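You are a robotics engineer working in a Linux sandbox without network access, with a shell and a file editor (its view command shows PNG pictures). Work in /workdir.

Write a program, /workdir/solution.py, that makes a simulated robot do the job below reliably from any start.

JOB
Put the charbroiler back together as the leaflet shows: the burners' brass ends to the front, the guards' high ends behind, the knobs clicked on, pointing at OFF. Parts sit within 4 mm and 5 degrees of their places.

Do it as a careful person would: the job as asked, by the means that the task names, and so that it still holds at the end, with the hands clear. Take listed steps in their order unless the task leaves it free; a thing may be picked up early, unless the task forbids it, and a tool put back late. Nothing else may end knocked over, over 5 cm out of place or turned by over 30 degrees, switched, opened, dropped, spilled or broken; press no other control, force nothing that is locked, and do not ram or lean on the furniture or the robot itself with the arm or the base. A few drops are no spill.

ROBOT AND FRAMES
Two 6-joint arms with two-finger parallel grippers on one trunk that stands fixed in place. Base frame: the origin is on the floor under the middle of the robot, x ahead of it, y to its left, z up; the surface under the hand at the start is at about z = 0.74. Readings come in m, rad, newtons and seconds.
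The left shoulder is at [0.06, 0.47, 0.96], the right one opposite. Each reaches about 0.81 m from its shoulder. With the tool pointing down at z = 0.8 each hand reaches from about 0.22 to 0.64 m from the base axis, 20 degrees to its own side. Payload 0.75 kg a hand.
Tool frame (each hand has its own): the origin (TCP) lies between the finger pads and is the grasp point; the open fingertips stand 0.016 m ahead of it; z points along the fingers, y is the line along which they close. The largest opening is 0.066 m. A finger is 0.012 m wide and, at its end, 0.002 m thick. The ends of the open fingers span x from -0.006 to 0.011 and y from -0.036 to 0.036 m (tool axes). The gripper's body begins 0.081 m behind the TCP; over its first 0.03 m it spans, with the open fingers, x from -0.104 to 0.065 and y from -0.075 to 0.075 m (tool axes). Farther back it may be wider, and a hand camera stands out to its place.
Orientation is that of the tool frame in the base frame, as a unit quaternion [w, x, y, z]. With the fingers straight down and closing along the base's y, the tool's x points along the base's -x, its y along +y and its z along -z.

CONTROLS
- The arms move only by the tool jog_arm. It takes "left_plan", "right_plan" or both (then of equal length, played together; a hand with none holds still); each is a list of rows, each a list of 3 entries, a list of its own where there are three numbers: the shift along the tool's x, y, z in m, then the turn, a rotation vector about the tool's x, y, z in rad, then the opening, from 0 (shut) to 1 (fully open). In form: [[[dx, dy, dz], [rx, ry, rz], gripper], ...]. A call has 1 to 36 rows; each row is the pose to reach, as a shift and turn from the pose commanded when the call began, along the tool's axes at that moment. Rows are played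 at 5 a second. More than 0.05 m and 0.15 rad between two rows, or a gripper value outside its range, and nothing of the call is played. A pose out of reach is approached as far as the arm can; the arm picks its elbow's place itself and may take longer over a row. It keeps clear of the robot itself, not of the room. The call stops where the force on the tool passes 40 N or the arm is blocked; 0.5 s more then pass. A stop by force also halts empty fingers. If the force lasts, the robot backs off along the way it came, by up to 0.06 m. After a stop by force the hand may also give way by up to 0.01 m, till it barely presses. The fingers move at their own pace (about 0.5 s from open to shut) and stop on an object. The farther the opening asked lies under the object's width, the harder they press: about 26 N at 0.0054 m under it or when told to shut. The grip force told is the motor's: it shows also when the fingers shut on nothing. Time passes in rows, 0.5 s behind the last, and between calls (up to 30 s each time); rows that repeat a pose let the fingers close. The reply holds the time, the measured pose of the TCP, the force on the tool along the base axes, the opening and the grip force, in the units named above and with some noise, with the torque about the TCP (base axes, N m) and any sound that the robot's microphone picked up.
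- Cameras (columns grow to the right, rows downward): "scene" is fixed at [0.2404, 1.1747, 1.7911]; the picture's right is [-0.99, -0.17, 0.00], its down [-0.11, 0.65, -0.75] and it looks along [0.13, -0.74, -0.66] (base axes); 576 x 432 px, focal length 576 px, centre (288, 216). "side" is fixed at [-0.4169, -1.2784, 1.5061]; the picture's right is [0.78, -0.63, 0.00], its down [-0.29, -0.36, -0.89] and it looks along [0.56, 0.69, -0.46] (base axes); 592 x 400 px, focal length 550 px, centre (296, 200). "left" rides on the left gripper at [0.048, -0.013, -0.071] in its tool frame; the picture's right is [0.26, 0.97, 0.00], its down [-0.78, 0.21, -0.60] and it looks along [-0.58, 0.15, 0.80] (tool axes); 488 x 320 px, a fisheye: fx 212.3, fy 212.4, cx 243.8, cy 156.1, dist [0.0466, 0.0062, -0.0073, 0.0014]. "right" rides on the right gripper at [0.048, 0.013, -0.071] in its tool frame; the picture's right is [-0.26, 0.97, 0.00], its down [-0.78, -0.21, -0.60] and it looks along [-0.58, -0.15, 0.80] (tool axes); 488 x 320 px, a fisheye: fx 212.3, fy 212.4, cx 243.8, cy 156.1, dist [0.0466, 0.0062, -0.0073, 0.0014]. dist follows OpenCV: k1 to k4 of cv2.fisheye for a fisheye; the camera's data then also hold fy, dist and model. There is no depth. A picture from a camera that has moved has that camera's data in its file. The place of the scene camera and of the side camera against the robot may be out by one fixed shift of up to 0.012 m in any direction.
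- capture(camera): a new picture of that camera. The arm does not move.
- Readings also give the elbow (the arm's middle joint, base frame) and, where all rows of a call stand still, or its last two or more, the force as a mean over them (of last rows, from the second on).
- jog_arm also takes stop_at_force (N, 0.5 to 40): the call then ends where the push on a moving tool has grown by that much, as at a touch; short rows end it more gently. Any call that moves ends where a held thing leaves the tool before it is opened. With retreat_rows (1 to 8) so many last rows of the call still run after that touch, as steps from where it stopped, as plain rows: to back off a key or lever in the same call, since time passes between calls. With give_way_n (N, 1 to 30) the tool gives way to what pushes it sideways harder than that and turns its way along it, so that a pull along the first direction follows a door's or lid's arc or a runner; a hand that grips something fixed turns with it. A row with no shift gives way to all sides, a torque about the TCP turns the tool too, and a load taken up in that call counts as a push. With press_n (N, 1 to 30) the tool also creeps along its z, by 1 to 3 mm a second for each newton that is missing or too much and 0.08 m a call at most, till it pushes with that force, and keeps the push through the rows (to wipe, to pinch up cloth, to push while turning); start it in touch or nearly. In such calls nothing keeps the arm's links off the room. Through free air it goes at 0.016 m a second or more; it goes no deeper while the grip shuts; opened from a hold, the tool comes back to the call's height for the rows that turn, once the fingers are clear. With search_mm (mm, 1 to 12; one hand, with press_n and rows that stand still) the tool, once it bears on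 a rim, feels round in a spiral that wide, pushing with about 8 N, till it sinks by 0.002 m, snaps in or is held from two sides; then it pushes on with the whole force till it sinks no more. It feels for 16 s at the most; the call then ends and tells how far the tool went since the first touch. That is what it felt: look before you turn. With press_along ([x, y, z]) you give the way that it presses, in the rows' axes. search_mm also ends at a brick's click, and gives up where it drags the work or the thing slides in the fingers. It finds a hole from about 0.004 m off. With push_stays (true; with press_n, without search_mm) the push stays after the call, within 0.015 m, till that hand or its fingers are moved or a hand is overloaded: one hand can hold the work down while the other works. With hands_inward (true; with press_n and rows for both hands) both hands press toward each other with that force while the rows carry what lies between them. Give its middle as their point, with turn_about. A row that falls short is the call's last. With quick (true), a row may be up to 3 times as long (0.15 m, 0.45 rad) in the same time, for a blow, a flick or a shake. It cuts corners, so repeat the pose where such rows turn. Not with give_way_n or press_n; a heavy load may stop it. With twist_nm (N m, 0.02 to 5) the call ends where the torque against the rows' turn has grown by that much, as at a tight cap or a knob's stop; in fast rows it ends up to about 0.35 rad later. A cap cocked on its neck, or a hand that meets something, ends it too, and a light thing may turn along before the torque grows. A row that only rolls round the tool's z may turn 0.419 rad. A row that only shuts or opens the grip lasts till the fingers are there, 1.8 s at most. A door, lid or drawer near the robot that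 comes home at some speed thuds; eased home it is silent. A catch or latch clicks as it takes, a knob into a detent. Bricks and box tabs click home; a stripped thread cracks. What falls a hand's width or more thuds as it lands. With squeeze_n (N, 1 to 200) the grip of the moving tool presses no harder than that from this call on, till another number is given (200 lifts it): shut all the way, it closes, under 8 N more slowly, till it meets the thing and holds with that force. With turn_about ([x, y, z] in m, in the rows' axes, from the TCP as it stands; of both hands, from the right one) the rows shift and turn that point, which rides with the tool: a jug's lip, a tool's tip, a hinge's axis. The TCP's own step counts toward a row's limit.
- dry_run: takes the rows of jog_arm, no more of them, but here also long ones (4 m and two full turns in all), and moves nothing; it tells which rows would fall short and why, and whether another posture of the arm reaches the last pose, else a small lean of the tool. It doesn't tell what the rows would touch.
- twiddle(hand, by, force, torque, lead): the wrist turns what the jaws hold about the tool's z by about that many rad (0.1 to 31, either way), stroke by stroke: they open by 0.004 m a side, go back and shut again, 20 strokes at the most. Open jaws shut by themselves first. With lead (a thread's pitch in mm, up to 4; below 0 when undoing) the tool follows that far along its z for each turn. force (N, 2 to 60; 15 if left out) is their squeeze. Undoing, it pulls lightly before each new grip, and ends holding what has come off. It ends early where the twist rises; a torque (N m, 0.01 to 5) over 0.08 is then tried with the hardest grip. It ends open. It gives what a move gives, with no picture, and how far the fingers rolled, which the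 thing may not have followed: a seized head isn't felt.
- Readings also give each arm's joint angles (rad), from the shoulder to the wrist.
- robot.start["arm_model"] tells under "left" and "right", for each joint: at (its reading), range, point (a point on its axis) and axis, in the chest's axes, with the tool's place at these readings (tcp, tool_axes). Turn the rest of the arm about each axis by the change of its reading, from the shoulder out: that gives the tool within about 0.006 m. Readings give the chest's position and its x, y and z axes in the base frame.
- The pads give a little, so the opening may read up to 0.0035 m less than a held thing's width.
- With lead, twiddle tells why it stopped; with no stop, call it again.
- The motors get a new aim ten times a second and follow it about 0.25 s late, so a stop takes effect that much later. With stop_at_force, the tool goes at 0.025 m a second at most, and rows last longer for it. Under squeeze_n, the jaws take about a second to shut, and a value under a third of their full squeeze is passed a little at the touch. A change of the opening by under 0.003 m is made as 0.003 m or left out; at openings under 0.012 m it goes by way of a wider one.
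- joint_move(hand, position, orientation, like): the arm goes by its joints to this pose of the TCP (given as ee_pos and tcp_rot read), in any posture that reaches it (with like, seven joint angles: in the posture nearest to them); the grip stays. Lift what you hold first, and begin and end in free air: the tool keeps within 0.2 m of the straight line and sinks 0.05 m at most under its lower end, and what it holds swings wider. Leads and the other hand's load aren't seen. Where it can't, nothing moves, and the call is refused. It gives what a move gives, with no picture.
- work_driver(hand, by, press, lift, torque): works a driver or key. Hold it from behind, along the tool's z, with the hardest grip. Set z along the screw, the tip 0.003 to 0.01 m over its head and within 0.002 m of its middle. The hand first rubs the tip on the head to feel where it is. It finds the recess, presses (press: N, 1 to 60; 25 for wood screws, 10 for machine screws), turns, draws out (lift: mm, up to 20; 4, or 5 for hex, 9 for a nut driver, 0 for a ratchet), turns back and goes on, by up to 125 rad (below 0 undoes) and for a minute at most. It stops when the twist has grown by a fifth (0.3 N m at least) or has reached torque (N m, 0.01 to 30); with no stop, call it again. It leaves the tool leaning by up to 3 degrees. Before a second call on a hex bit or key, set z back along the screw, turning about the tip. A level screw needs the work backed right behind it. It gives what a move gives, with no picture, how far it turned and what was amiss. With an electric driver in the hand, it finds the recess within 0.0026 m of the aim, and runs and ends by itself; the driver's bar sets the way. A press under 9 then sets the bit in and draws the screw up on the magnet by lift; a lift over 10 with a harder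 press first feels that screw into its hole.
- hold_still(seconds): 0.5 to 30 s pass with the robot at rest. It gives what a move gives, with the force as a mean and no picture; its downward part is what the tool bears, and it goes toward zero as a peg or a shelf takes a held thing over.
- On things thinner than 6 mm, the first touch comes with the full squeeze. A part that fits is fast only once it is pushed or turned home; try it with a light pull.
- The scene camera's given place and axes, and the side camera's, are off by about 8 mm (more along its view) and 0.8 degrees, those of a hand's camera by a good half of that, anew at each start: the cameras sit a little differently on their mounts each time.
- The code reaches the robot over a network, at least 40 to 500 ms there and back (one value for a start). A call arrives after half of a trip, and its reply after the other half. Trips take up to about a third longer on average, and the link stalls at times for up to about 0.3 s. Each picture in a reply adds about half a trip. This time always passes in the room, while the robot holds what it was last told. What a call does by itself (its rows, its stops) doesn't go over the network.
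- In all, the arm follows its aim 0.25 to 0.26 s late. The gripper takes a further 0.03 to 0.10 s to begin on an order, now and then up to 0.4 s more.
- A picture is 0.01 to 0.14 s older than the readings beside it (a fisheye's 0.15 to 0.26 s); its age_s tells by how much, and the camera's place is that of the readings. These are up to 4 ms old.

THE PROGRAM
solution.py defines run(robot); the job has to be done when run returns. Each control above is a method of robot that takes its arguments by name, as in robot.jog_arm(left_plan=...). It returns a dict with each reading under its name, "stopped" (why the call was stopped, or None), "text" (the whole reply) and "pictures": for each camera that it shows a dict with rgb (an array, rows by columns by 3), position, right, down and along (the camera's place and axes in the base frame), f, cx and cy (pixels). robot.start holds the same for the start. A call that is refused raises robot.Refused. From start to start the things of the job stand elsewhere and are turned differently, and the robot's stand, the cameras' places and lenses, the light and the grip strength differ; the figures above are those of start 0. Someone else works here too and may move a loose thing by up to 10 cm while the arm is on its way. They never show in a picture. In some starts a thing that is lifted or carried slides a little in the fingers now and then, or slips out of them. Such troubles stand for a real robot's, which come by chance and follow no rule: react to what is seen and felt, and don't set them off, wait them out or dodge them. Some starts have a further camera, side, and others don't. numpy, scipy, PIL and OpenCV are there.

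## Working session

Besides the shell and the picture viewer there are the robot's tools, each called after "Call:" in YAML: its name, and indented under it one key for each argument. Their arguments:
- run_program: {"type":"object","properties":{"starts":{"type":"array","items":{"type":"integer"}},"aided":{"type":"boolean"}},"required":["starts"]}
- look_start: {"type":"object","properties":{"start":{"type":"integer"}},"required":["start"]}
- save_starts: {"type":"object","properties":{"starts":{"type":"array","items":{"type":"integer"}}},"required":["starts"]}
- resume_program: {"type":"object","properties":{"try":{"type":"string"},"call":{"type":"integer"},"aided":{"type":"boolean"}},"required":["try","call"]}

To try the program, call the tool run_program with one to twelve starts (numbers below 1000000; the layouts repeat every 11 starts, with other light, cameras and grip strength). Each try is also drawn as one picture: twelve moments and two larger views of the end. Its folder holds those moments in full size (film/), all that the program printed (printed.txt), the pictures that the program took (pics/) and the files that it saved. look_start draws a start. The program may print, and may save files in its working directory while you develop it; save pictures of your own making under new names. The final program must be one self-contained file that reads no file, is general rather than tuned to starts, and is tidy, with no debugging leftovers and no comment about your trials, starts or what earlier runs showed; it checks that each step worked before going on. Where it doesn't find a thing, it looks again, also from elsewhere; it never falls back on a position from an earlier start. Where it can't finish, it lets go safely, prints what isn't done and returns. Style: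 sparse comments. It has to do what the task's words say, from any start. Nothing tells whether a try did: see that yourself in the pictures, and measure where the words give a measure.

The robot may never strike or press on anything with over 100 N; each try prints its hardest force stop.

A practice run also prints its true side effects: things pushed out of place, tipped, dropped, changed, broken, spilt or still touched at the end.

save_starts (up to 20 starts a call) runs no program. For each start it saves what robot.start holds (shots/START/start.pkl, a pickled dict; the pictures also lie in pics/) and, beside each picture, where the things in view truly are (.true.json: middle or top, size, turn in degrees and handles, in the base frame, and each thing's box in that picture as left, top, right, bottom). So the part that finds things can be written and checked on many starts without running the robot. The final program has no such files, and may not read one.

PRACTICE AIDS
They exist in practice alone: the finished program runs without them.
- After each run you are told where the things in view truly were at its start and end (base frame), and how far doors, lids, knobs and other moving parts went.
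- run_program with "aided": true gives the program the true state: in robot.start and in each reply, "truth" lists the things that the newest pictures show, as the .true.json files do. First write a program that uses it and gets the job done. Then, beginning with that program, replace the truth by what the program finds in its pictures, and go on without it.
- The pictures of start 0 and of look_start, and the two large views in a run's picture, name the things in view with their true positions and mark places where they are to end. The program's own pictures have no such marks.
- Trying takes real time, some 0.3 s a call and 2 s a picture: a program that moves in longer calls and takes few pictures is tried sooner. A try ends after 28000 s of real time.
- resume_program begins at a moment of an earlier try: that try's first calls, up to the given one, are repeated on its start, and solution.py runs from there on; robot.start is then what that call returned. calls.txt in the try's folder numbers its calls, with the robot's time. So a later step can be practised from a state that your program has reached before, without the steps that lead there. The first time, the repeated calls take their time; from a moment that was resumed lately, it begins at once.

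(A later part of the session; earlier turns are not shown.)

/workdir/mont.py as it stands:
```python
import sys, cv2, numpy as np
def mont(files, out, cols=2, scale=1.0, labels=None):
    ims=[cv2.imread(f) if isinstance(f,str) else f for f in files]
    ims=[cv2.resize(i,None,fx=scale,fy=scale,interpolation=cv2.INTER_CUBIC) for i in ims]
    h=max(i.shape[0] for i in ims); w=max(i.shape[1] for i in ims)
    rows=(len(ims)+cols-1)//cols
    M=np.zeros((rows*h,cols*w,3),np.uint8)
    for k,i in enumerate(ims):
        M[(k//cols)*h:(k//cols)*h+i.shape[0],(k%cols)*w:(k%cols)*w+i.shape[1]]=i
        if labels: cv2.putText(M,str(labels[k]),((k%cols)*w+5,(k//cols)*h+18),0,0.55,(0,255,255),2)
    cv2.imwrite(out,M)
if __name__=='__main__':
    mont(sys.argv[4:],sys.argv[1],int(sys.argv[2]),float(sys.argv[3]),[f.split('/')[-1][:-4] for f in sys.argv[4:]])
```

```bash
cd /workdir; cat src/a_geom.py; cat src/c_vision.py
```

```text
"""Reassembles the charbroiler: burners, radiants, grates, guards, trough, knobs."""
import itertools

import cv2
import numpy as np
from scipy.ndimage import gaussian_filter1d
from scipy.spatial import ConvexHull
from scipy.spatial.transform import Rotation

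MM = 0.001
DEG = np.pi / 180
TABLE = 0.74
HANDS = ('left', 'right')
norm = np.linalg.norm


# ---------------------------------------------------------------- rigid motions

def rot(v):
    return cv2.Rodrigues(np.asarray(v, float))[0]


def rx(a):
    c, s = np.cos(a), np.sin(a)
    return np.array([[1, 0, 0], [0, c, -s], [0, s, c]])


def ry(a):
    c, s = np.cos(a), np.sin(a)
    return np.array([[c, 0, s], [0, 1, 0], [-s, 0, c]])


def rz(a):
    c, s = np.cos(a), np.sin(a)
    return np.array([[c, -s, 0], [s, c, 0], [0, 0, 1]])


def frame(p=(0, 0, 0), R=np.eye(3)):
    T = np.eye(4)
    T[:3, :3], T[:3, 3] = R, p
    return T


def inv(T):
    return frame(-T[:3, :3].T @ T[:3, 3], T[:3, :3].T)


def flat(x, y, yaw, z=TABLE):
    return frame((x, y, z), rz(yaw))


def shifted(T, d):
    return frame(T[:3, 3] + d, T[:3, :3])


def twist(d):
    return frame(d[:3], rot(d[3:]))


def untwist(T):
    return np.r_[T[:3, 3], Rotation.from_matrix(T[:3, :3]).as_rotvec()]


def adjoint(T):
    R, (x, y, z) = T[:3, :3], T[:3, 3]
    return np.block([[R, np.array([[0, -z, y], [z, 0, -x], [-y, x, 0]]) @ R], [np.zeros((3, 3)), R]])


def carry(T, P):
    return P @ T[:3, :3].T + T[:3, 3]


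def unit(v):
    return v / np.maximum(norm(v, axis=-1, keepdims=True), 1e-12)


def yaw_of(T):
    return np.arctan2(T[1, 0], T[0, 0])


def wrap(a):
    return (a + np.pi) % (2 * np.pi) - np.pi


def spread(shift, turn):
    """Covariance of a twist from standard deviations in mm and degrees."""
    return np.diag(np.r_[np.broadcast_to(shift, 3) * MM, np.broadcast_to(turn, 3) * DEG] ** 2)


# ---------------------------------------------------------------- solid models (given in mm)

def box(x0, x1, y0, y1, z0, z1):
    return np.array(list(itertools.product((x0, x1), (y0, y1), (z0, z1))), float)


def prism(axis, a, b, outline):
    return np.array([np.insert(np.array(p, float), axis, c) for c in (a, b) for p in outline])


def circle(u, v, r, n=20):
    return [(u + r * np.cos(a), v + r * np.sin(a)) for a in (np.arange(n) + 0.5) * 2 * np.pi / n]


class Shape:
    """Convex solids, each with a tone, and points along the edges that a picture may show."""
    CREASE, HOLLOW, ROUND, MARK = range(4)

    def __init__(self, solids, marks=(), step=2 * MM):
        self.corners = np.vstack([v for v, _ in solids] + [m[0] for m in marks]) * MM
        self.low, self.high = self.corners.min(0), self.corners.max(0)
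        self.bounds = np.array([[v.min(0), v.max(0)] for v, _ in solids]) * MM
        planes, edges, first = [], [], 0
        for v, tone in solids:
            hull = ConvexHull(v * MM)
            eq = hull.equations
            planes.append(eq[np.unique(eq.round(4) + 0.0, axis=0, return_index=True)[1]])
            for f, others in enumerate(hull.neighbors):
                for g in others[others > f]:
                    bend = eq[f, :3] @ eq[g, :3]
                    if bend < 0.999:
                        a, b = np.intersect1d(hull.simplices[f], hull.simplices[g]) + first
                        edges.append((a, b, eq[f, :3], eq[g, :3], self.ROUND if bend > 0.9 else self.CREASE, tone))
            first += len(v)
        for v, tone in marks:
            for k in range(len(v)):
                out = unit(np.cross(v[(k + 1) % len(v)] - v[k], (0, 0, 1)))
                edges.append((first + k, first + (k + 1) % len(v), out, np.array([0, 0, 1.]), self.MARK, tone))
            first += len(v)
        self.planes = np.vstack(planes)
        self.starts = np.cumsum([0] + [len(p) for p in planes[:-1]])
        a, b, n1, n2, kind, tone = (np.array(c) for c in zip(*edges))
        count = np.maximum(norm(self.corners[b] - self.corners[a], axis=1) // step, 1).astype(int)
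        e = np.repeat(np.arange(len(a)), count)
        share = np.concatenate([(np.arange(n) + 0.5) / n for n in count])
        P = self.corners[a[e]] + share[:, None] * (self.corners[b[e]] - self.corners[a[e]])
        out, side = unit(n1 + n2)[e], unit(n1 - n2)[e]
        beyond, one, two = (self.depth(P + 0.4 * MM * d) < 0 for d in (out, side, -side))
        kind = kind[e]
        mark, hollow = kind == self.MARK, beyond & (one != two) & (kind == self.CREASE)
        keep = mark | hollow | ~(beyond | one | two) | ((kind == self.ROUND) & ~beyond)
        kind[hollow] = self.HOLLOW
        out = np.where(hollow[:, None], np.where(one[:, None], -side, side), out)
        self.edge, self.share, self.ends = e[keep], share[keep], (a[e][keep], b[e][keep])
        self.P, self.out, self.kind, self.tone = P[keep], out[keep], kind[keep], tone[e][keep]
        self.n1, self.n2 = n1[e][keep], n2[e][keep]
        self.T = unit(self.corners[self.ends[1]] - self.corners[self.ends[0]])

    def depth(self, P):
        """How far points lie outside the nearest face plane; below zero inside."""
        return np.maximum.reduceat(P @ self.planes[:, :3].T + self.planes[:, 3], self.starts, 1).min(1)

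    def distance(self, P):
        gap = np.maximum(self.bounds[:, 0] - P[:, None], P[:, None] - self.bounds[:, 1])
        boxed = np.where((gap > 0).any(2), norm(np.maximum(gap, 0), axis=2), -1)
        faced = np.maximum.reduceat(P @ self.planes[:, :3].T + self.planes[:, 3], self.starts, 1)
        return np.maximum(boxed, faced).min(1)

    def crossed(self, P, eye):
        """Whether the sight line through each point meets a solid before it, and behind it."""
        height = (P @ self.planes[:, :3].T + self.planes[:, 3]).astype(np.float32)
        rate = ((eye - P) @ self.planes[:, :3].T).astype(np.float32)
        rate[np.abs(rate) < 1e-9] = 1e-9
        t = -height / rate
        enter = np.maximum.reduceat(np.where(rate < 0, t, -np.inf), self.starts, 1)
        leave = np.minimum.reduceat(np.where(rate > 0, t, np.inf), self.starts, 1)
        hit = enter < leave
        return (hit & (leave > 0) & (enter < 1)).any(1), (hit & (leave <= 0)).any(1)


# ---------------------------------------------------------------- fitting models to pictures

class Picture:
    def __init__(self, data):
        self.rgb = data['rgb'].astype(np.float32)
        self.grey = self.rgb.mean(2)
        self.focal = np.array([data['f'], data.get('fy', data['f'])])
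        self.centre = np.array([data['cx'], data['cy']])
        self.dist = data['dist'] if data.get('model') == 'fisheye' else None
        axes = Rotation.from_matrix(np.array([data['right'], data['down'], data['along']]).T).as_matrix()
        self.pose = frame(data['position'], axes)
        self.free = np.zeros(self.grey.shape, np.uint8)
        self.free[2:-2, 2:-2] = 1
        if self.dist is not None:
            v, u = np.indices(self.grey.shape)
            self.free[np.hypot(u - self.centre[0], v - self.centre[1]) > 0.485 * self.grey.shape[1]] = 0
        fine = np.abs(self.grey - cv2.GaussianBlur(self.grey, (0, 0), 1.5))
        self.noise = 1.5 * np.median(fine[self.free > 0]) + 0.2

    def project(self, P):
        if self.dist is None:
            return P[..., :2] / np.maximum(P[..., 2:], 1e-3) * self.focal + self.centre
        r = np.maximum(np.hypot(P[..., 0], P[..., 1]), 1e-9)
        a = np.minimum(np.arctan2(r, P[..., 2]), 1.5)
        k, a2 = self.dist, a * a
        scale = a * (1 + a2 * (k[0] + a2 * (k[1] + a2 * (k[2] + a2 * k[3])))) / r
        return P[..., :2] * scale[..., None] * self.focal + self.centre

    def read(self, layer, uv):
        grid = uv.reshape(-1, uv.shape[-2], 2).astype(np.float32)
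        values = cv2.remap(layer, grid, None, cv2.INTER_LINEAR, borderMode=cv2.BORDER_REPLICATE)
        return values.reshape(uv.shape[:-1] + layer.shape[2:])

    def shows(self, uv):
        u, v = np.clip(np.rint(uv), 0, np.array(self.free.shape[::-1]) - 1).astype(int).reshape(-1, 2).T
        return self.free[v, u].reshape(uv.shape[:-1]) > 0


class Edges:
    """The edges of a shape that a picture should show at pose T (shape to camera)."""

    def __init__(self, pic, shape, T, others=(), backlit=False, spacing=3.0):
        self.pic, self.shape = pic, shape
        eye = inv(T)[:3, 3]
        uv = pic.project(carry(T, shape.P))
        sight = eye - shape.P
        one, two = (shape.n1 * sight).sum(1) > 0, (shape.n2 * sight).sum(1) > 0
        facing = np.select([shape.kind == shape.ROUND, shape.kind == shape.MARK], [one != two, two], one | two)
        i = np.flatnonzero(facing & pic.shows(uv))
        cells = np.c_[shape.edge[i], uv[i] // spacing].astype(np.int64) @ (1 << 24, 1 << 12, 1)
        i = i[np.sort(np.unique(cells, return_index=True)[1])]
        lifted = shape.P[i] + shape.out[i] * 0.4 * MM
        hidden, backed = shape.crossed(lifted, eye) if len(i) else (np.zeros(0, bool),) * 2
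        for other, pose in others:
            if len(i):
                into = inv(pose) @ T
                before, behind = other.crossed(carry(into, lifted), inv(pose)[:3, 3])
                hidden, backed = hidden | before, backed | behind
        self.index, backed = i[~hidden], backed[~hidden]
        i = self.index
        kind, tone = shape.kind[i], shape.tone[i]
        self.rim = (one != two)[i] & ~backed & (kind != shape.MARK) & (kind != shape.HOLLOW)
        self.sign = np.where(kind == shape.MARK, np.where(tone == 'white', -1, 1), self.rim & (tone == 'iron') & backlit)
        self.outward = np.where((kind == shape.MARK)[:, None], shape.n1[i], shape.out[i])
        self.edge = np.unique(shape.edge[i], return_inverse=True)[1]
        self.place(T)

    def __len__(self):
        return len(self.index)

    def place(self, T):
        P, R = self.shape.P[self.index], T[:3, :3]
        X = carry(T, P)
        self.uv = self.pic.project(X)
        slope = (self.pic.project(X[:, None] + 1e-5 * R.T) - self.uv[:, None]) / 1e-5
        self.along = unit(np.einsum('nk,nkc->nc', self.shape.T[self.index], slope))
        across = self.along[:, ::-1] * (1, -1)
        flip = np.einsum('nk,nkc,nc->n', self.outward, slope, across) < 0
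        self.across = np.where(flip[:, None], -across, across)
        g = np.einsum('nkc,nc->nk', slope, self.across)
        self.J = np.c_[g, np.cross(P, g)]

    def evidence(self, reach, step):
        """Edge strength across each point, for offsets from -reach to reach pixels."""
        pad = int(round(3 / step))
        offsets = np.arange(-int(reach / step) - pad, int(reach / step) + pad + 1) * step
        line = self.uv[:, None] + self.across[:, None] * offsets[:, None]
        band = line[:, None] + self.along[:, None, None] * np.arange(-3, 3.1, 1.5)[:, None, None]
        values = self.pic.read(self.pic.rgb, band).mean(1)
        first = gaussian_filter1d(values, 0.8 / step, axis=1, order=1) / step
        second = gaussian_filter1d(values - values.mean(1, keepdims=True), 1.0 / step, axis=1, order=2) / step ** 2
        strength = np.sqrt((first ** 2 + 1.5 * second ** 2).mean(2))
        signed = np.maximum(first.mean(2) * self.sign[:, None], 0)
        level = gaussian_filter1d(values.mean(2), 2 / step, axis=1)
        floor = 0.35 * self.pic.noise + 0.008 * level
        strength = np.where(self.sign[:, None] != 0, signed, strength)
        floor = np.where(self.sign[:, None] != 0, floor + 0.04 * level, floor)
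        inner = slice(pad, -pad)
        return offsets[inner], strength[:, inner], floor[:, inner], self.pic.shows(line)[:, inner]

    def match(self, window):
        """Offset of the likeliest edge near each point, and how clear it is (0 to 1)."""
        d, s, floor, shown = self.evidence(2.5 * window + 0.5, 0.5)
        peak = (s[:, 1:-1] >= s[:, :-2]) & (s[:, 1:-1] > s[:, 2:]) & shown[:, 1:-1]
        clear = (s ** 2 / (s ** 2 + 4 * floor ** 2))[:, 1:-1] * peak
        k = (clear * np.sqrt(s[:, 1:-1]) * np.exp(-0.5 * (d[1:-1] / window) ** 2)).argmax(1)
        n = np.arange(len(k))
        a, b, c = s[n, k], s[n, k + 1], s[n, k + 2]
        return d[k + 1] + np.clip(0.25 * (c - a) / np.maximum(2 * b - a - c, 1e-6), -0.25, 0.25), clear[n, k]

    def weights(self, offset, clear, window):
        """Inverse variances; the points of one edge share its error."""
        w = clear / (1 + (offset / window) ** 2) ** 2
        bias = 0.25 ** 2 + (0.2 * MM * norm(self.J[:, :3], axis=1)) ** 2
        return w / (0.7 ** 2 + np.bincount(self.edge, clear)[self.edge] * bias / 2)

    def search(self, cov, rng, tries):
        """Twists within the covariance that lay the edges best on those of the picture."""
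        root = np.linalg.cholesky(cov + 1e-14 * np.eye(6))
        A = self.J @ root
        reach = int(np.clip(3 * np.percentile(norm(A, axis=1), 80), 5, 45))
        _, s, floor, shown = self.evidence(reach, 1.0)
        table = s ** 2 / (s ** 2 + 9 * floor ** 2) * np.clip(s / gaussian_filter1d(s + 1e-3, 2.5, axis=1), 0, 1.6)
        table = (table - gaussian_filter1d(table, 6, axis=1)) * shown
        weight = 1 / np.sqrt(1 + np.bincount(self.edge)[self.edge] / 8)
        table = np.pad(table * weight[:, None], ((0, 0), (1, 1))).astype(np.float32)
        pick = rng.permutation(len(A))[:400]
        A, table = A[pick].astype(np.float32), table[pick]
        rows = np.arange(len(A)) * table.shape[1]
        gain = 60 / weight[pick].sum()
        sharp = A.T @ A / len(A)
        z = (rng.standard_normal((tries, 6)) * 1.2).astype(np.float32)
        z[0] = 0
        for blur, keep in ((2.5, 60), (1.6, 40), (1.0, 20), (0.6, 10), (0.6, 10)):
            soft = gaussian_filter1d(table, blur, axis=1).ravel() * max(blur, 1)
            columns = np.clip(z @ A.T + (reach + 1.5), 0, 2 * reach + 2).astype(np.int32)
            score = gain * soft[columns + rows].sum(1) - 0.5 * (z ** 2).sum(1)
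            order = np.argsort(-score)
            best = []
            while len(order) and len(best) < keep:
                best.append(z[order[0]])
                gap = z[order] - best[-1]
                order = order[((gap @ sharp) * gap).sum(1) > (0.8 * blur) ** 2]
            best = np.array(best)
            jitter = np.linalg.cholesky(np.linalg.inv(sharp / (0.45 * blur) ** 2 + 2 * np.eye(6)))
            z = np.vstack([best] * 60)
            z[len(best):] += rng.standard_normal((len(z) - len(best), 6)) @ jitter.T
        return best @ root.T


class Fit:
    """Pose of a shape in the camera's frame, from a guess with a covariance in the shape's own axes."""

    def __init__(self, pic, shape, guess, cov, others=(), backlit=False, tries=3000, runs=2):
        self.pose, self.cov, self.info = guess, cov, np.zeros((6, 6))
        self.count = self.support = self.rim_support = 0
        self.surprise, self.merit = 0.0, -np.inf
        self.pull = np.zeros(6)
        edges = Edges(pic, shape, guess, others, backlit)
        if len(edges) < 12:
            return
        starts = edges.search(cov, np.random.default_rng(0), tries)[:runs] if tries else np.zeros((1, 6))
        prior = np.linalg.inv(cov + 1e-14 * np.eye(6))
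        for start in starts:
            T = guess @ twist(start)
            edges = Edges(pic, shape, T, others, backlit)
            if len(edges) < 12:
                continue
            for window in (2.0, 1.4, 1.0, 1.0):
                offset, clear = edges.match(window)
                away = untwist(inv(guess) @ T)
                step = np.zeros(6)
                for _ in range(4):
                    w = edges.weights(offset - edges.J @ step, clear, window)
                    info = edges.J.T @ (edges.J * w[:, None])
                    step = np.linalg.solve(info + prior, edges.J.T @ (w * offset) - prior @ away)
                T = T @ twist(step)
                left = offset - edges.J @ step
                edges.place(T)
            away = untwist(inv(guess) @ T)
            hit = clear * np.exp(-0.5 * (left / 0.8) ** 2)
            share = 1 / np.sqrt(1 + np.bincount(edges.edge)[edges.edge] / 8)
            support = hit @ share / share.sum()
            merit = 80 * support - 0.5 * away @ prior @ away
            if merit > self.merit:
                self.pose, self.info, self.cov = T, info, np.linalg.inv(info + prior)
                self.count, self.support, self.merit = len(edges), support, merit
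                self.rim_support = hit[edges.rim].mean() if edges.rim.any() else 0
                self.surprise, self.pull = away @ prior @ away, prior @ away
                self.edges, self.hit = edges, hit
```

```bash
cd /workdir; cat dev/shapes_p.py off.py t1.py dev/xlib.py dev/xkin.py
```

```text
DIM = dict(w=150., wo=165., wb=168., x1=82., x2=102., x3=113., x4=124., x5=135., x6=138., xf=135., zf=37., z1=54., z2=85., z3=120., z4=132., zs=163., zb=236., z0=20., xp0=258., xp1=188., xk=143., kw=102., zp=84., zk=64., xs=230., sp=100., zst=94., rs=3.5,
    p1a=14., p1b=20., p1x=83., p1z=66., p2a=28., p2b=34., p2x=103., p2z=95., pit=100., sx=139., sz=173., sw0=147., sw1=168.,
    bb=-56., be=84., br=11., bw=12., bh=24., bmx0=-90., bmx1=-66., bmy=6.,
    rw=26., rs1=13., rh=26.5, rt=1.5,
    gw=29., gc=12., gz=12., gi=9.5, go=20.5, gs=20., gh=24., gm=4., gmz=14., gb=0., gt=2.,
    uw=12., uh=14., ut=1.25, ul=28., ux=10., uH=82.,
    tw=22., th=40., tt=1.5, tf=1.5,
    kr=18., kr2=17., kz=12., kl=17., kt=5., kh=30.5, km=1.5, kx=2.)
def defs(d):
    g = type('D', (), d); S = {}
    body = [(box(-g.xf, g.x5, -g.wo, g.wo, g.z0, g.zf), 'steel'), (box(g.x5, g.x6, -g.wb, g.wb, g.z0, g.zb), 'steel'),
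            (box(-g.xp0, -g.xp1, -g.wo, g.wo, g.z0, g.zp), 'steel'), (box(-g.xp1, -g.xk, -g.wo, g.wo, g.z0, g.zk), 'steel'), (box(-g.xk, -g.xf, -g.wo, g.wo, g.z0, g.zp), 'steel')]
    for s in (-1, 1):
        far = g.x5 if s > 0 else g.xf
        body += [(box(-g.xf, g.x5, s*g.w, s*g.wo, g.z0, g.zs), 'steel'), (box(s*g.x4, s*far, -g.w, g.w, g.z0, g.z4), 'steel'),
                 (box(-g.xp1, -g.xk, s*g.kw, s*g.wo, g.z0, g.zp), 'steel'), (box(-g.sx, -g.xf, s*g.sw0, s*g.sw1, g.zp, g.sz), 'steel')]
        body += [(box(s*x, s*g.x4, -g.w, g.w, g.zf, z), 'soot') for x, z in ((g.x1, g.z1), (g.x2, g.z2), (g.x3, g.z3))]
        for y in (-g.pit, 0, g.pit):
            for t in (-1, 1):
                body += [(box(s*g.p1x, s*g.x2, y+t*g.p1a, y+t*g.p1b, g.z1, g.p1z), 'soot'), (box(s*g.p2x, s*g.x3, y+t*g.p2a, y+t*g.p2b, g.z2, g.p2z), 'soot')]
    body += [(prism(2, g.zp, g.zst, circle(-g.xs, y, g.rs, 16)), 'brass') for y in (-g.sp, 0, g.sp)]
    S['body'] = (body, [])
    rect = lambda x0, x1, y, z: np.array([[x0, -y, z], [x1, -y, z], [x1, y, z], [x0, y, z]])
    S['burner'] = ([(box(-100, g.bb, -g.bw, g.bw, 0, g.bh), 'brass'), (box(g.be, 100, -g.bw, g.bw, 0, g.bh), 'iron'), (prism(0, g.bb, g.be, circle(0, 12, g.br)), 'iron')], [(rect(g.bmx0, g.bmx1, g.bmy, g.bh), 'iron')])
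    S['radiant'] = ([(v, 'copper') for s in (-1, 1) for v in (prism(0, -111, 111, [(0, g.rh), (0, g.rh-g.rt), (s*g.rw, g.rs1), (s*g.rw, g.rs1-g.rt)]), box(-111, 111, s*g.rw, s*(g.rw-g.rt), 0, g.rs1-.2))], [])
    m = (g.gi+g.go)/2
    S['grate'] = ([(v, 'iron') for s in (-1, 1) for v in (prism(0, -122, 122, [(s*g.gi, g.gb), (s*g.go, g.gb), (s*g.go, g.gs), (s*(m+g.gt), g.gh), (s*(m-g.gt), g.gh), (s*g.gi, g.gs)]), box(s*(122-g.gc), s*122, -g.gw, g.gw, 0, g.gz))]+[(box(-g.gm, g.gm, -g.gi, g.gi, 2, g.gmz), 'iron')], [])
    S['guard'] = ([(box(-133.5, 133.5, s*g.uw, s*(g.uw-2), 0, g.uh), 'steel') for s in (-1, 1)]+[(box(-133.5, 133.5, -g.uw, g.uw, g.uh-2, g.uh), 'steel'), (prism(1, -g.ut, g.ut, [(-133.5, g.uh), (133.5, g.uh), (133.5, g.uH), (g.ux, g.uH), (-133.5, g.ul)]), 'steel')], [])
    S['trough'] = ([(v, 'steel') for s in (-1, 1) for v in (box(-100, 100, s*g.tw, s*(g.tw-g.tt), 0, g.th), box(s*100, s*(100-g.tt), -g.tw, g.tw, 0, g.th))]+[(box(-100, 100, -g.tw, g.tw, 0, g.tf), 'steel')], [])
    S['knob'] = ([(np.vstack([prism(2, 0, 0, circle(0, 0, g.kr, 24))[:24], prism(2, g.kz, g.kz, circle(0, 0, g.kr2, 24))[:24]]), 'iron'), (box(-g.kl, g.kl, -g.kt, g.kt, g.kz, g.kh), 'iron')], [(rect(g.kx, g.kl-.5, g.km, g.kh), 'white')])
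    return S
import pickle, time, json, glob
for f in ('src/a_geom.py','src/c_vision.py','dev/shapes_p.py'): exec(open('/workdir/'+f).read())
from mont import mont
np.set_printoptions(precision=3, suppress=True, linewidth=170)
def draw(pic,items,s=2,gamma=.6):
    im=cv2.resize((255*(pic.rgb[...,::-1]/255)**gamma).astype(np.uint8),None,fx=s,fy=s,interpolation=cv2.INTER_CUBIC)
    for e,hit in items:
        for k,uv in enumerate(e.uv):
            h=1 if hit is None else hit[k]
            cv2.circle(im,tuple(np.rint(((uv+.5)*s-.5)*8).astype(int)),6,(0,255,0) if h>.4 else (0,0,255),-1,cv2.LINE_AA,3)
    return im
def darkmask(pic,hand):
    poly=np.array([[0,320],[0,205],[50,200],[171,122],[186,144],[164,320],[0,320],[408,320],[315,112],[315,84],[488,108],[488,320]])
    if hand=='left': poly=poly*[-1,1]+[487,0]+[-0,10]
    m=np.zeros_like(pic.free); cv2.fillPoly(m,[poly.astype(np.int32)],1); return cv2.dilate(m,np.ones((9,9),np.uint8))
exec(open('off.py').read())
b=pickle.load(open('ba0.pkl','rb'))
t=time.time(); SH={k:Shape(*v) for k,v in defs(DIM).items()}; print(time.time()-t,{k:len(s.P) for k,s in SH.items()})
B=flat(*b['body']); ims=[]
for i,(p,R) in b['poses'].items():
    pic=Picture(b['V'][i][0]); pic.free[darkmask(pic,'right')>0]=0
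    T=inv(frame(p,R))@B; t=time.time()
    f=Fit(pic,SH['body'],T,spread(2,.4))
    print(i,'%.2fs'%(time.time()-t),f.count,'%.2f'%f.support,'%.1f'%f.surprise,'%.2f'%pic.noise,untwist(inv(T)@f.pose)*[1e3,1e3,1e3,57,57,57])
    if i in(57,66,108,95): ims.append(draw(pic,[(f.edges,f.hit)]))
mont(ims,'view/a.png',2)
import numpy as np, pickle, cv2, time
from scipy.spatial.transform import Rotation as Rot
np.set_printoptions(precision=4, suppress=True, linewidth=160)
DOWN = np.diag([-1., 1., -1.])
def q2R(q): return Rot.from_quat([q[1], q[2], q[3], q[0]]).as_matrix()
def R2q(R):
    q = Rot.from_matrix(R).as_quat(); return [float(q[3]), float(q[0]), float(q[1]), float(q[2])]
def rv(v): return Rot.from_rotvec(v).as_matrix()
def Rz(a): return rv([0, 0, np.radians(a)])
def Ry(a): return rv([0, np.radians(a), 0])
def Rx(a): return rv([np.radians(a), 0, 0])
def down(yaw=0, pitch=0): return Rz(yaw) @ Ry(-pitch) @ DOWN
class X:
    def __init__(s, robot):
        s.r = robot; s.last = robot.start; s.log = []
        s.cmd = {h: (np.array(robot.start[h+'_ee_pos']), q2R(robot.start[h+'_tcp_rot'])) for h in ('left', 'right')}
        s.g = {'left': 1., 'right': 1.}
    def pose(s, h): return np.array(s.last[h+'_ee_pos']), q2R(s.last[h+'_tcp_rot'])
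    def go(s, h, p=None, R=None, g=None, step=0.04, rstep=0.12, hold=0, **kw):
        p0, R0 = s.cmd[h]
        p = p0 if p is None else np.array(p, float); R = R0 if R is None else R
        if g is not None: s.g[h] = g
        d = R0.T @ (p-p0); w = Rot.from_matrix(R0.T @ R).as_rotvec()
        n = max(1, int(np.ceil(max(np.linalg.norm(d)/step, np.linalg.norm(w)/rstep))))
        rows = [[list(map(float, d*k/n)), list(map(float, w*k/n)), s.g[h]] for k in list(range(1, n+1))+[n]*hold]
        s.last = s.r.jog_arm(**{h+'_plan': rows}, **kw)
        s.cmd[h] = (p, R)
        pm, Rm = s.pose(h)
        if s.last["stopped"] or "out of reach" in s.last["text"]: print(h, 't=%.1f' % s.last['time_s'], 'cmd', p, 'err mm', (pm-p)*1e3, 'deg', np.degrees(Rot.from_matrix(Rm @ R.T).as_rotvec()), 'F', s.last[h+'_wrist_force'], 'w', s.last[h+'_gripper_width'], s.last['stopped'], list(s.last.get('pictures', {})))
        s.log.append(('go', h, p, R, s.last))
        return s.last
    def cap(s, c, tag=''):
        r = s.r.capture(camera=c); s.log.append(('cap', c, tag, None, r)); return r
    def save(s): pickle.dump((s.r.start, s.log), open('log.pkl', 'wb'))
SH = {'left': np.array([0.06, 0.47, 0.96]), 'right': np.array([0.06, -0.47, 0.96])}
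MIR = {'left': np.array([-1, 1, 1, -1, 1, -1.]), 'right': np.ones(6)}
L1, A1, L2, L3 = 0.3059, 0.196, 0.3, 0.1997
def rz(a): c, s = np.cos(a), np.sin(a); return np.array([[c, -s, 0], [s, c, 0], [0, 0, 1.]])
def ry(a): c, s = np.cos(a), np.sin(a); return np.array([[c, 0, s], [0, 1., 0], [-s, 0, c]])
def q6(h, q7): return np.array(q7)[[0, 1, 3, 4, 5, 6]]*MIR[h]
def fk(h, q):
    B = rz(q[0]); F = B @ ry(q[1]+q[2]); R = F @ rz(q[3]) @ ry(q[4]) @ rz(q[5])
    return SH[h]+B @ ry(q[1]+A1)[:, 2]*L1+F[:, 2]*L2+R[:, 2]*L3, R
def ik(h, p, R):
    w = p-R[:, 2]*L3-SH[h]; d = np.linalg.norm(w)
    if d > 0.600: return None
    q0 = np.arctan2(w[1], w[0]); r = np.hypot(w[0], w[1])
    e = np.arccos((d*d-L1*L1-L2*L2)/(2*L1*L2)); a = np.arctan2(r, w[2])-np.arctan2(L2*np.sin(e), L1+L2*np.cos(e))
    W = (rz(q0) @ ry(a+e)).T @ R
    q = np.array([q0, a-A1, e+A1, np.arctan2(W[1, 2], W[0, 2]), np.arccos(np.clip(W[2, 2], -1, 1)), np.arctan2(W[2, 1], -W[2, 0])])
    if q[1] > 1.2 or q[2] > 3.0 or q[4] > 2.15 or abs(q[3]) > 2.9 or abs(q[5]) > 2.95: return None
    return q
CAM = {'left': (np.array([0.048, -0.013, -0.071]), np.array([[0.26, 0.97, 0], [-0.78, 0.21, -0.6], [-0.58, 0.15, 0.8]]).T),
       'right': (np.array([0.048, 0.013, -0.071]), np.array([[-0.26, 0.97, 0], [-0.78, -0.21, -0.6], [-0.58, -0.15, 0.8]]).T)}
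def aim(h, target, R, dist, up=20):
    t, C = CAM[h]; d = C @ np.array([0, -np.sin(np.radians(up)), np.cos(np.radians(up))])
    return np.array(target)-R @ (t+d*dist)
def hand_pts(h, p, R):
    P = [[x, y, 0.016] for x in (-.006, .011) for y in (-.036, 0, .036)]
    P += [[x, y, -0.04] for x in (-.02, .02) for y in (-.06, 0, .06)]
    P += [[x, y, z] for x in (-.104, -.05, 0, .065) for y in (-.075, 0, .075) for z in (-.07, -.11, -.15)]
    P += [[x, y, z] for x in (-.04, .04) for y in (-.04, .04) for z in (-.2, -.24)]
    return p+np.array(P) @ R.T
def tour(x, h, poses, zsafe=1.08):
    for p, R, g in poses:
        p = np.array(p); p0, R0 = x.cmd[h]
        near = np.linalg.norm(p-p0) < 0.12 and Rot.from_matrix(R0.T @ R).magnitude() < 0.2
        if not near:
            up = lambda p, R: next((u for u in ([p[0], p[1], max(p[2], zsafe)]-k*0.02*np.r_[(p-SH[h])[:2]/np.linalg.norm((p-SH[h])[:2]), 0] for k in range(20)) if ik(h, u, R) is not None), p)
            x.go(h, up(p0, R0)); goj(x, h, up(p, R), R)
        x.go(h, p, R, g=g, hold=2); x.cap(h)

def goj(x, h, p, R):
    qa, qb = ik(h, *x.cmd[h]), ik(h, np.array(p), R)
    if qa is None or qb is None: return x.go(h, p, R)
    n = int(abs(qb[5]-qa[5])/1.5)+1
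    pa = x.cmd[h][0]
    for k in range(1, n+1):
        Rk = fk(h, qa+(qb-qa)*k/n)[1]; x.go(h, pa+(np.array(p)-pa)*k/n, Rk, rstep=0.14)
```

```bash
cd /workdir; ls runs runs/004_start0 runs/004_start0/pics | head -120; ls runs/005_start0/pics | grep png | tr '\n' ' '; cat mont.py zoom.py
```

```text
runs:
002_start1
003_start0
004_start0
005_start0

runs/004_start0:
calls.txt
film
film.png
log.pkl
pics
printed.txt
solution.py

runs/004_start0/pics:
000_left.json
000_left.png
000_right.json
000_right.png
000_scene.json
000_scene.png
000_side.json
000_side.png
006_left.json
006_left.png
011_left.json
011_left.png
016_left.json
016_left.png
021_left.json
021_left.png
026_left.json
026_left.png
031_left.json
031_left.png
036_left.json
036_left.png
040_left.json
040_left.png
045_left.json
045_left.png
052_right.json
052_right.png
057_right.json
057_right.png
063_right.json
063_right.png
066_right.json
066_right.png
068_right.json
068_right.png
073_right.json
073_right.png
078_right.json
078_right.png
085_right.json
085_right.png
092_right.json
092_right.png
095_right.json
095_right.png
101_right.json
101_right.png
106_right.json
106_right.png
108_right.json
108_right.png
113_right.json
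113_right.png
115_right.json
115_right.png
121_right.json
121_right.png
127_right.json
127_right.png
129_right.json
129_right.png
135_right.json
135_right.png
140_right.json
140_right.png
145_right.json
145_right.png
151_right.json
151_right.png
156_right.json
156_right.png
000_left.png 000_right.png 000_scene.png 000_side.png 054_right.png 059_right.png 061_right.png 068_right.png 073_right.png 081_right.png 089_right.png 095_right.png 102_right.png 107_right.png 114_right.png 119_right.png 125_right.png 131_right.png 136_right.png 140_right.png 146_right.png 152_right.png 158_right.png 162_right.png 164_right.png 167_right.png 169_right.png 171_right.png 173_right.png 178_left.png 180_left.png 184_left.png 189_left.png 193_left.png 200_left.png 202_left.png 210_left.png 217_left.png 219_left.png 224_left.png 229_left.png 233_left.png 239_left.png 245_left.png 252_left.png 254_left.png 261_left.png 265_left.png 270_left.png 272_left.png 278_left.png 285_left.png 290_left.png 294_left.png 300_left.png 303_left.png 306_left.png 309_left.png 311_left.png import sys, cv2, numpy as np
def mont(files, out, cols=2, scale=1.0, labels=None):
    ims=[cv2.imread(f) if isinstance(f,str) else f for f in files]
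    ims=[cv2.resize(i,None,fx=scale,fy=scale,interpolation=cv2.INTER_CUBIC) for i in ims]
    h=max(i.shape[0] for i in ims); w=max(i.shape[1] for i in ims)
    rows=(len(ims)+cols-1)//cols
    M=np.zeros((rows*h,cols*w,3),np.uint8)
    for k,i in enumerate(ims):
        M[(k//cols)*h:(k//cols)*h+i.shape[0],(k%cols)*w:(k%cols)*w+i.shape[1]]=i
        if labels: cv2.putText(M,str(labels[k]),((k%cols)*w+5,(k//cols)*h+18),0,0.55,(0,255,255),2)
    cv2.imwrite(out,M)
if __name__=='__main__':
    mont(sys.argv[4:],sys.argv[1],int(sys.argv[2]),float(sys.argv[3]),[f.split('/')[-1][:-4] for f in sys.argv[4:]])
import cv2,numpy as np
from mont import mont
def z(f,x0,y0,x1,y1,s=5,lo=None,hi=None,grid=True):
    im=cv2.imread(f)[y0:y1,x0:x1].astype(float)
    l,h=np.percentile(im,[0.5,97]); l=l if lo is None else lo; h=h if hi is None else hi
    im=(np.clip((im-l)/(h-l),0,1)**0.8*255).astype(np.uint8)
    im=cv2.resize(im,None,fx=s,fy=s,interpolation=cv2.INTER_CUBIC)
    if grid:
        for x in range((x0//20+1)*20,x1,20): cv2.putText(im,str(x),(int((x-x0+.5)*s)-12,22),0,.4,(0,255,0),1); cv2.line(im,(int((x-x0+.5)*s),0),(int((x-x0+.5)*s),8),(0,255,0))
        for y in range((y0//20+1)*20,y1,20): cv2.putText(im,str(y),(10,int((y-y0+.5)*s)+4),0,.4,(0,255,0),1); cv2.line(im,(0,int((y-y0+.5)*s)),(8,int((y-y0+.5)*s)),(0,255,0))
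    return im
```

View /workdir/start0/pics/000_scene.png

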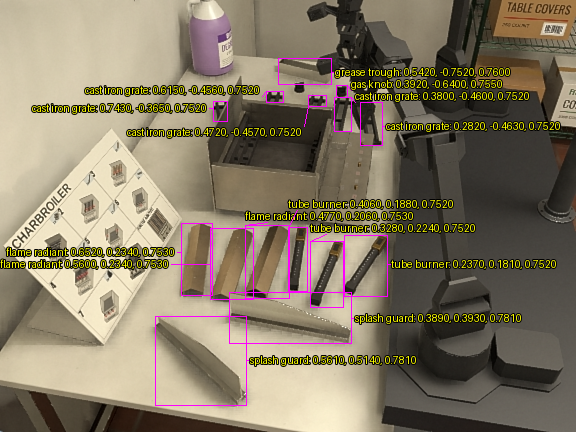

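```bash
cd /workdir; python mont.py view/a.png 3 1.3 runs/004_start0/pics/{052,057,066,078,095,108,121,135,151}_right.png; python mont.py view/b.png 3 1.3 runs/005_start0/pics/{054,068,089,114,136,152}_right.png runs/005_start0/pics/{178,193,217,239,265,285}_left.png
```

```text
(no output)
```

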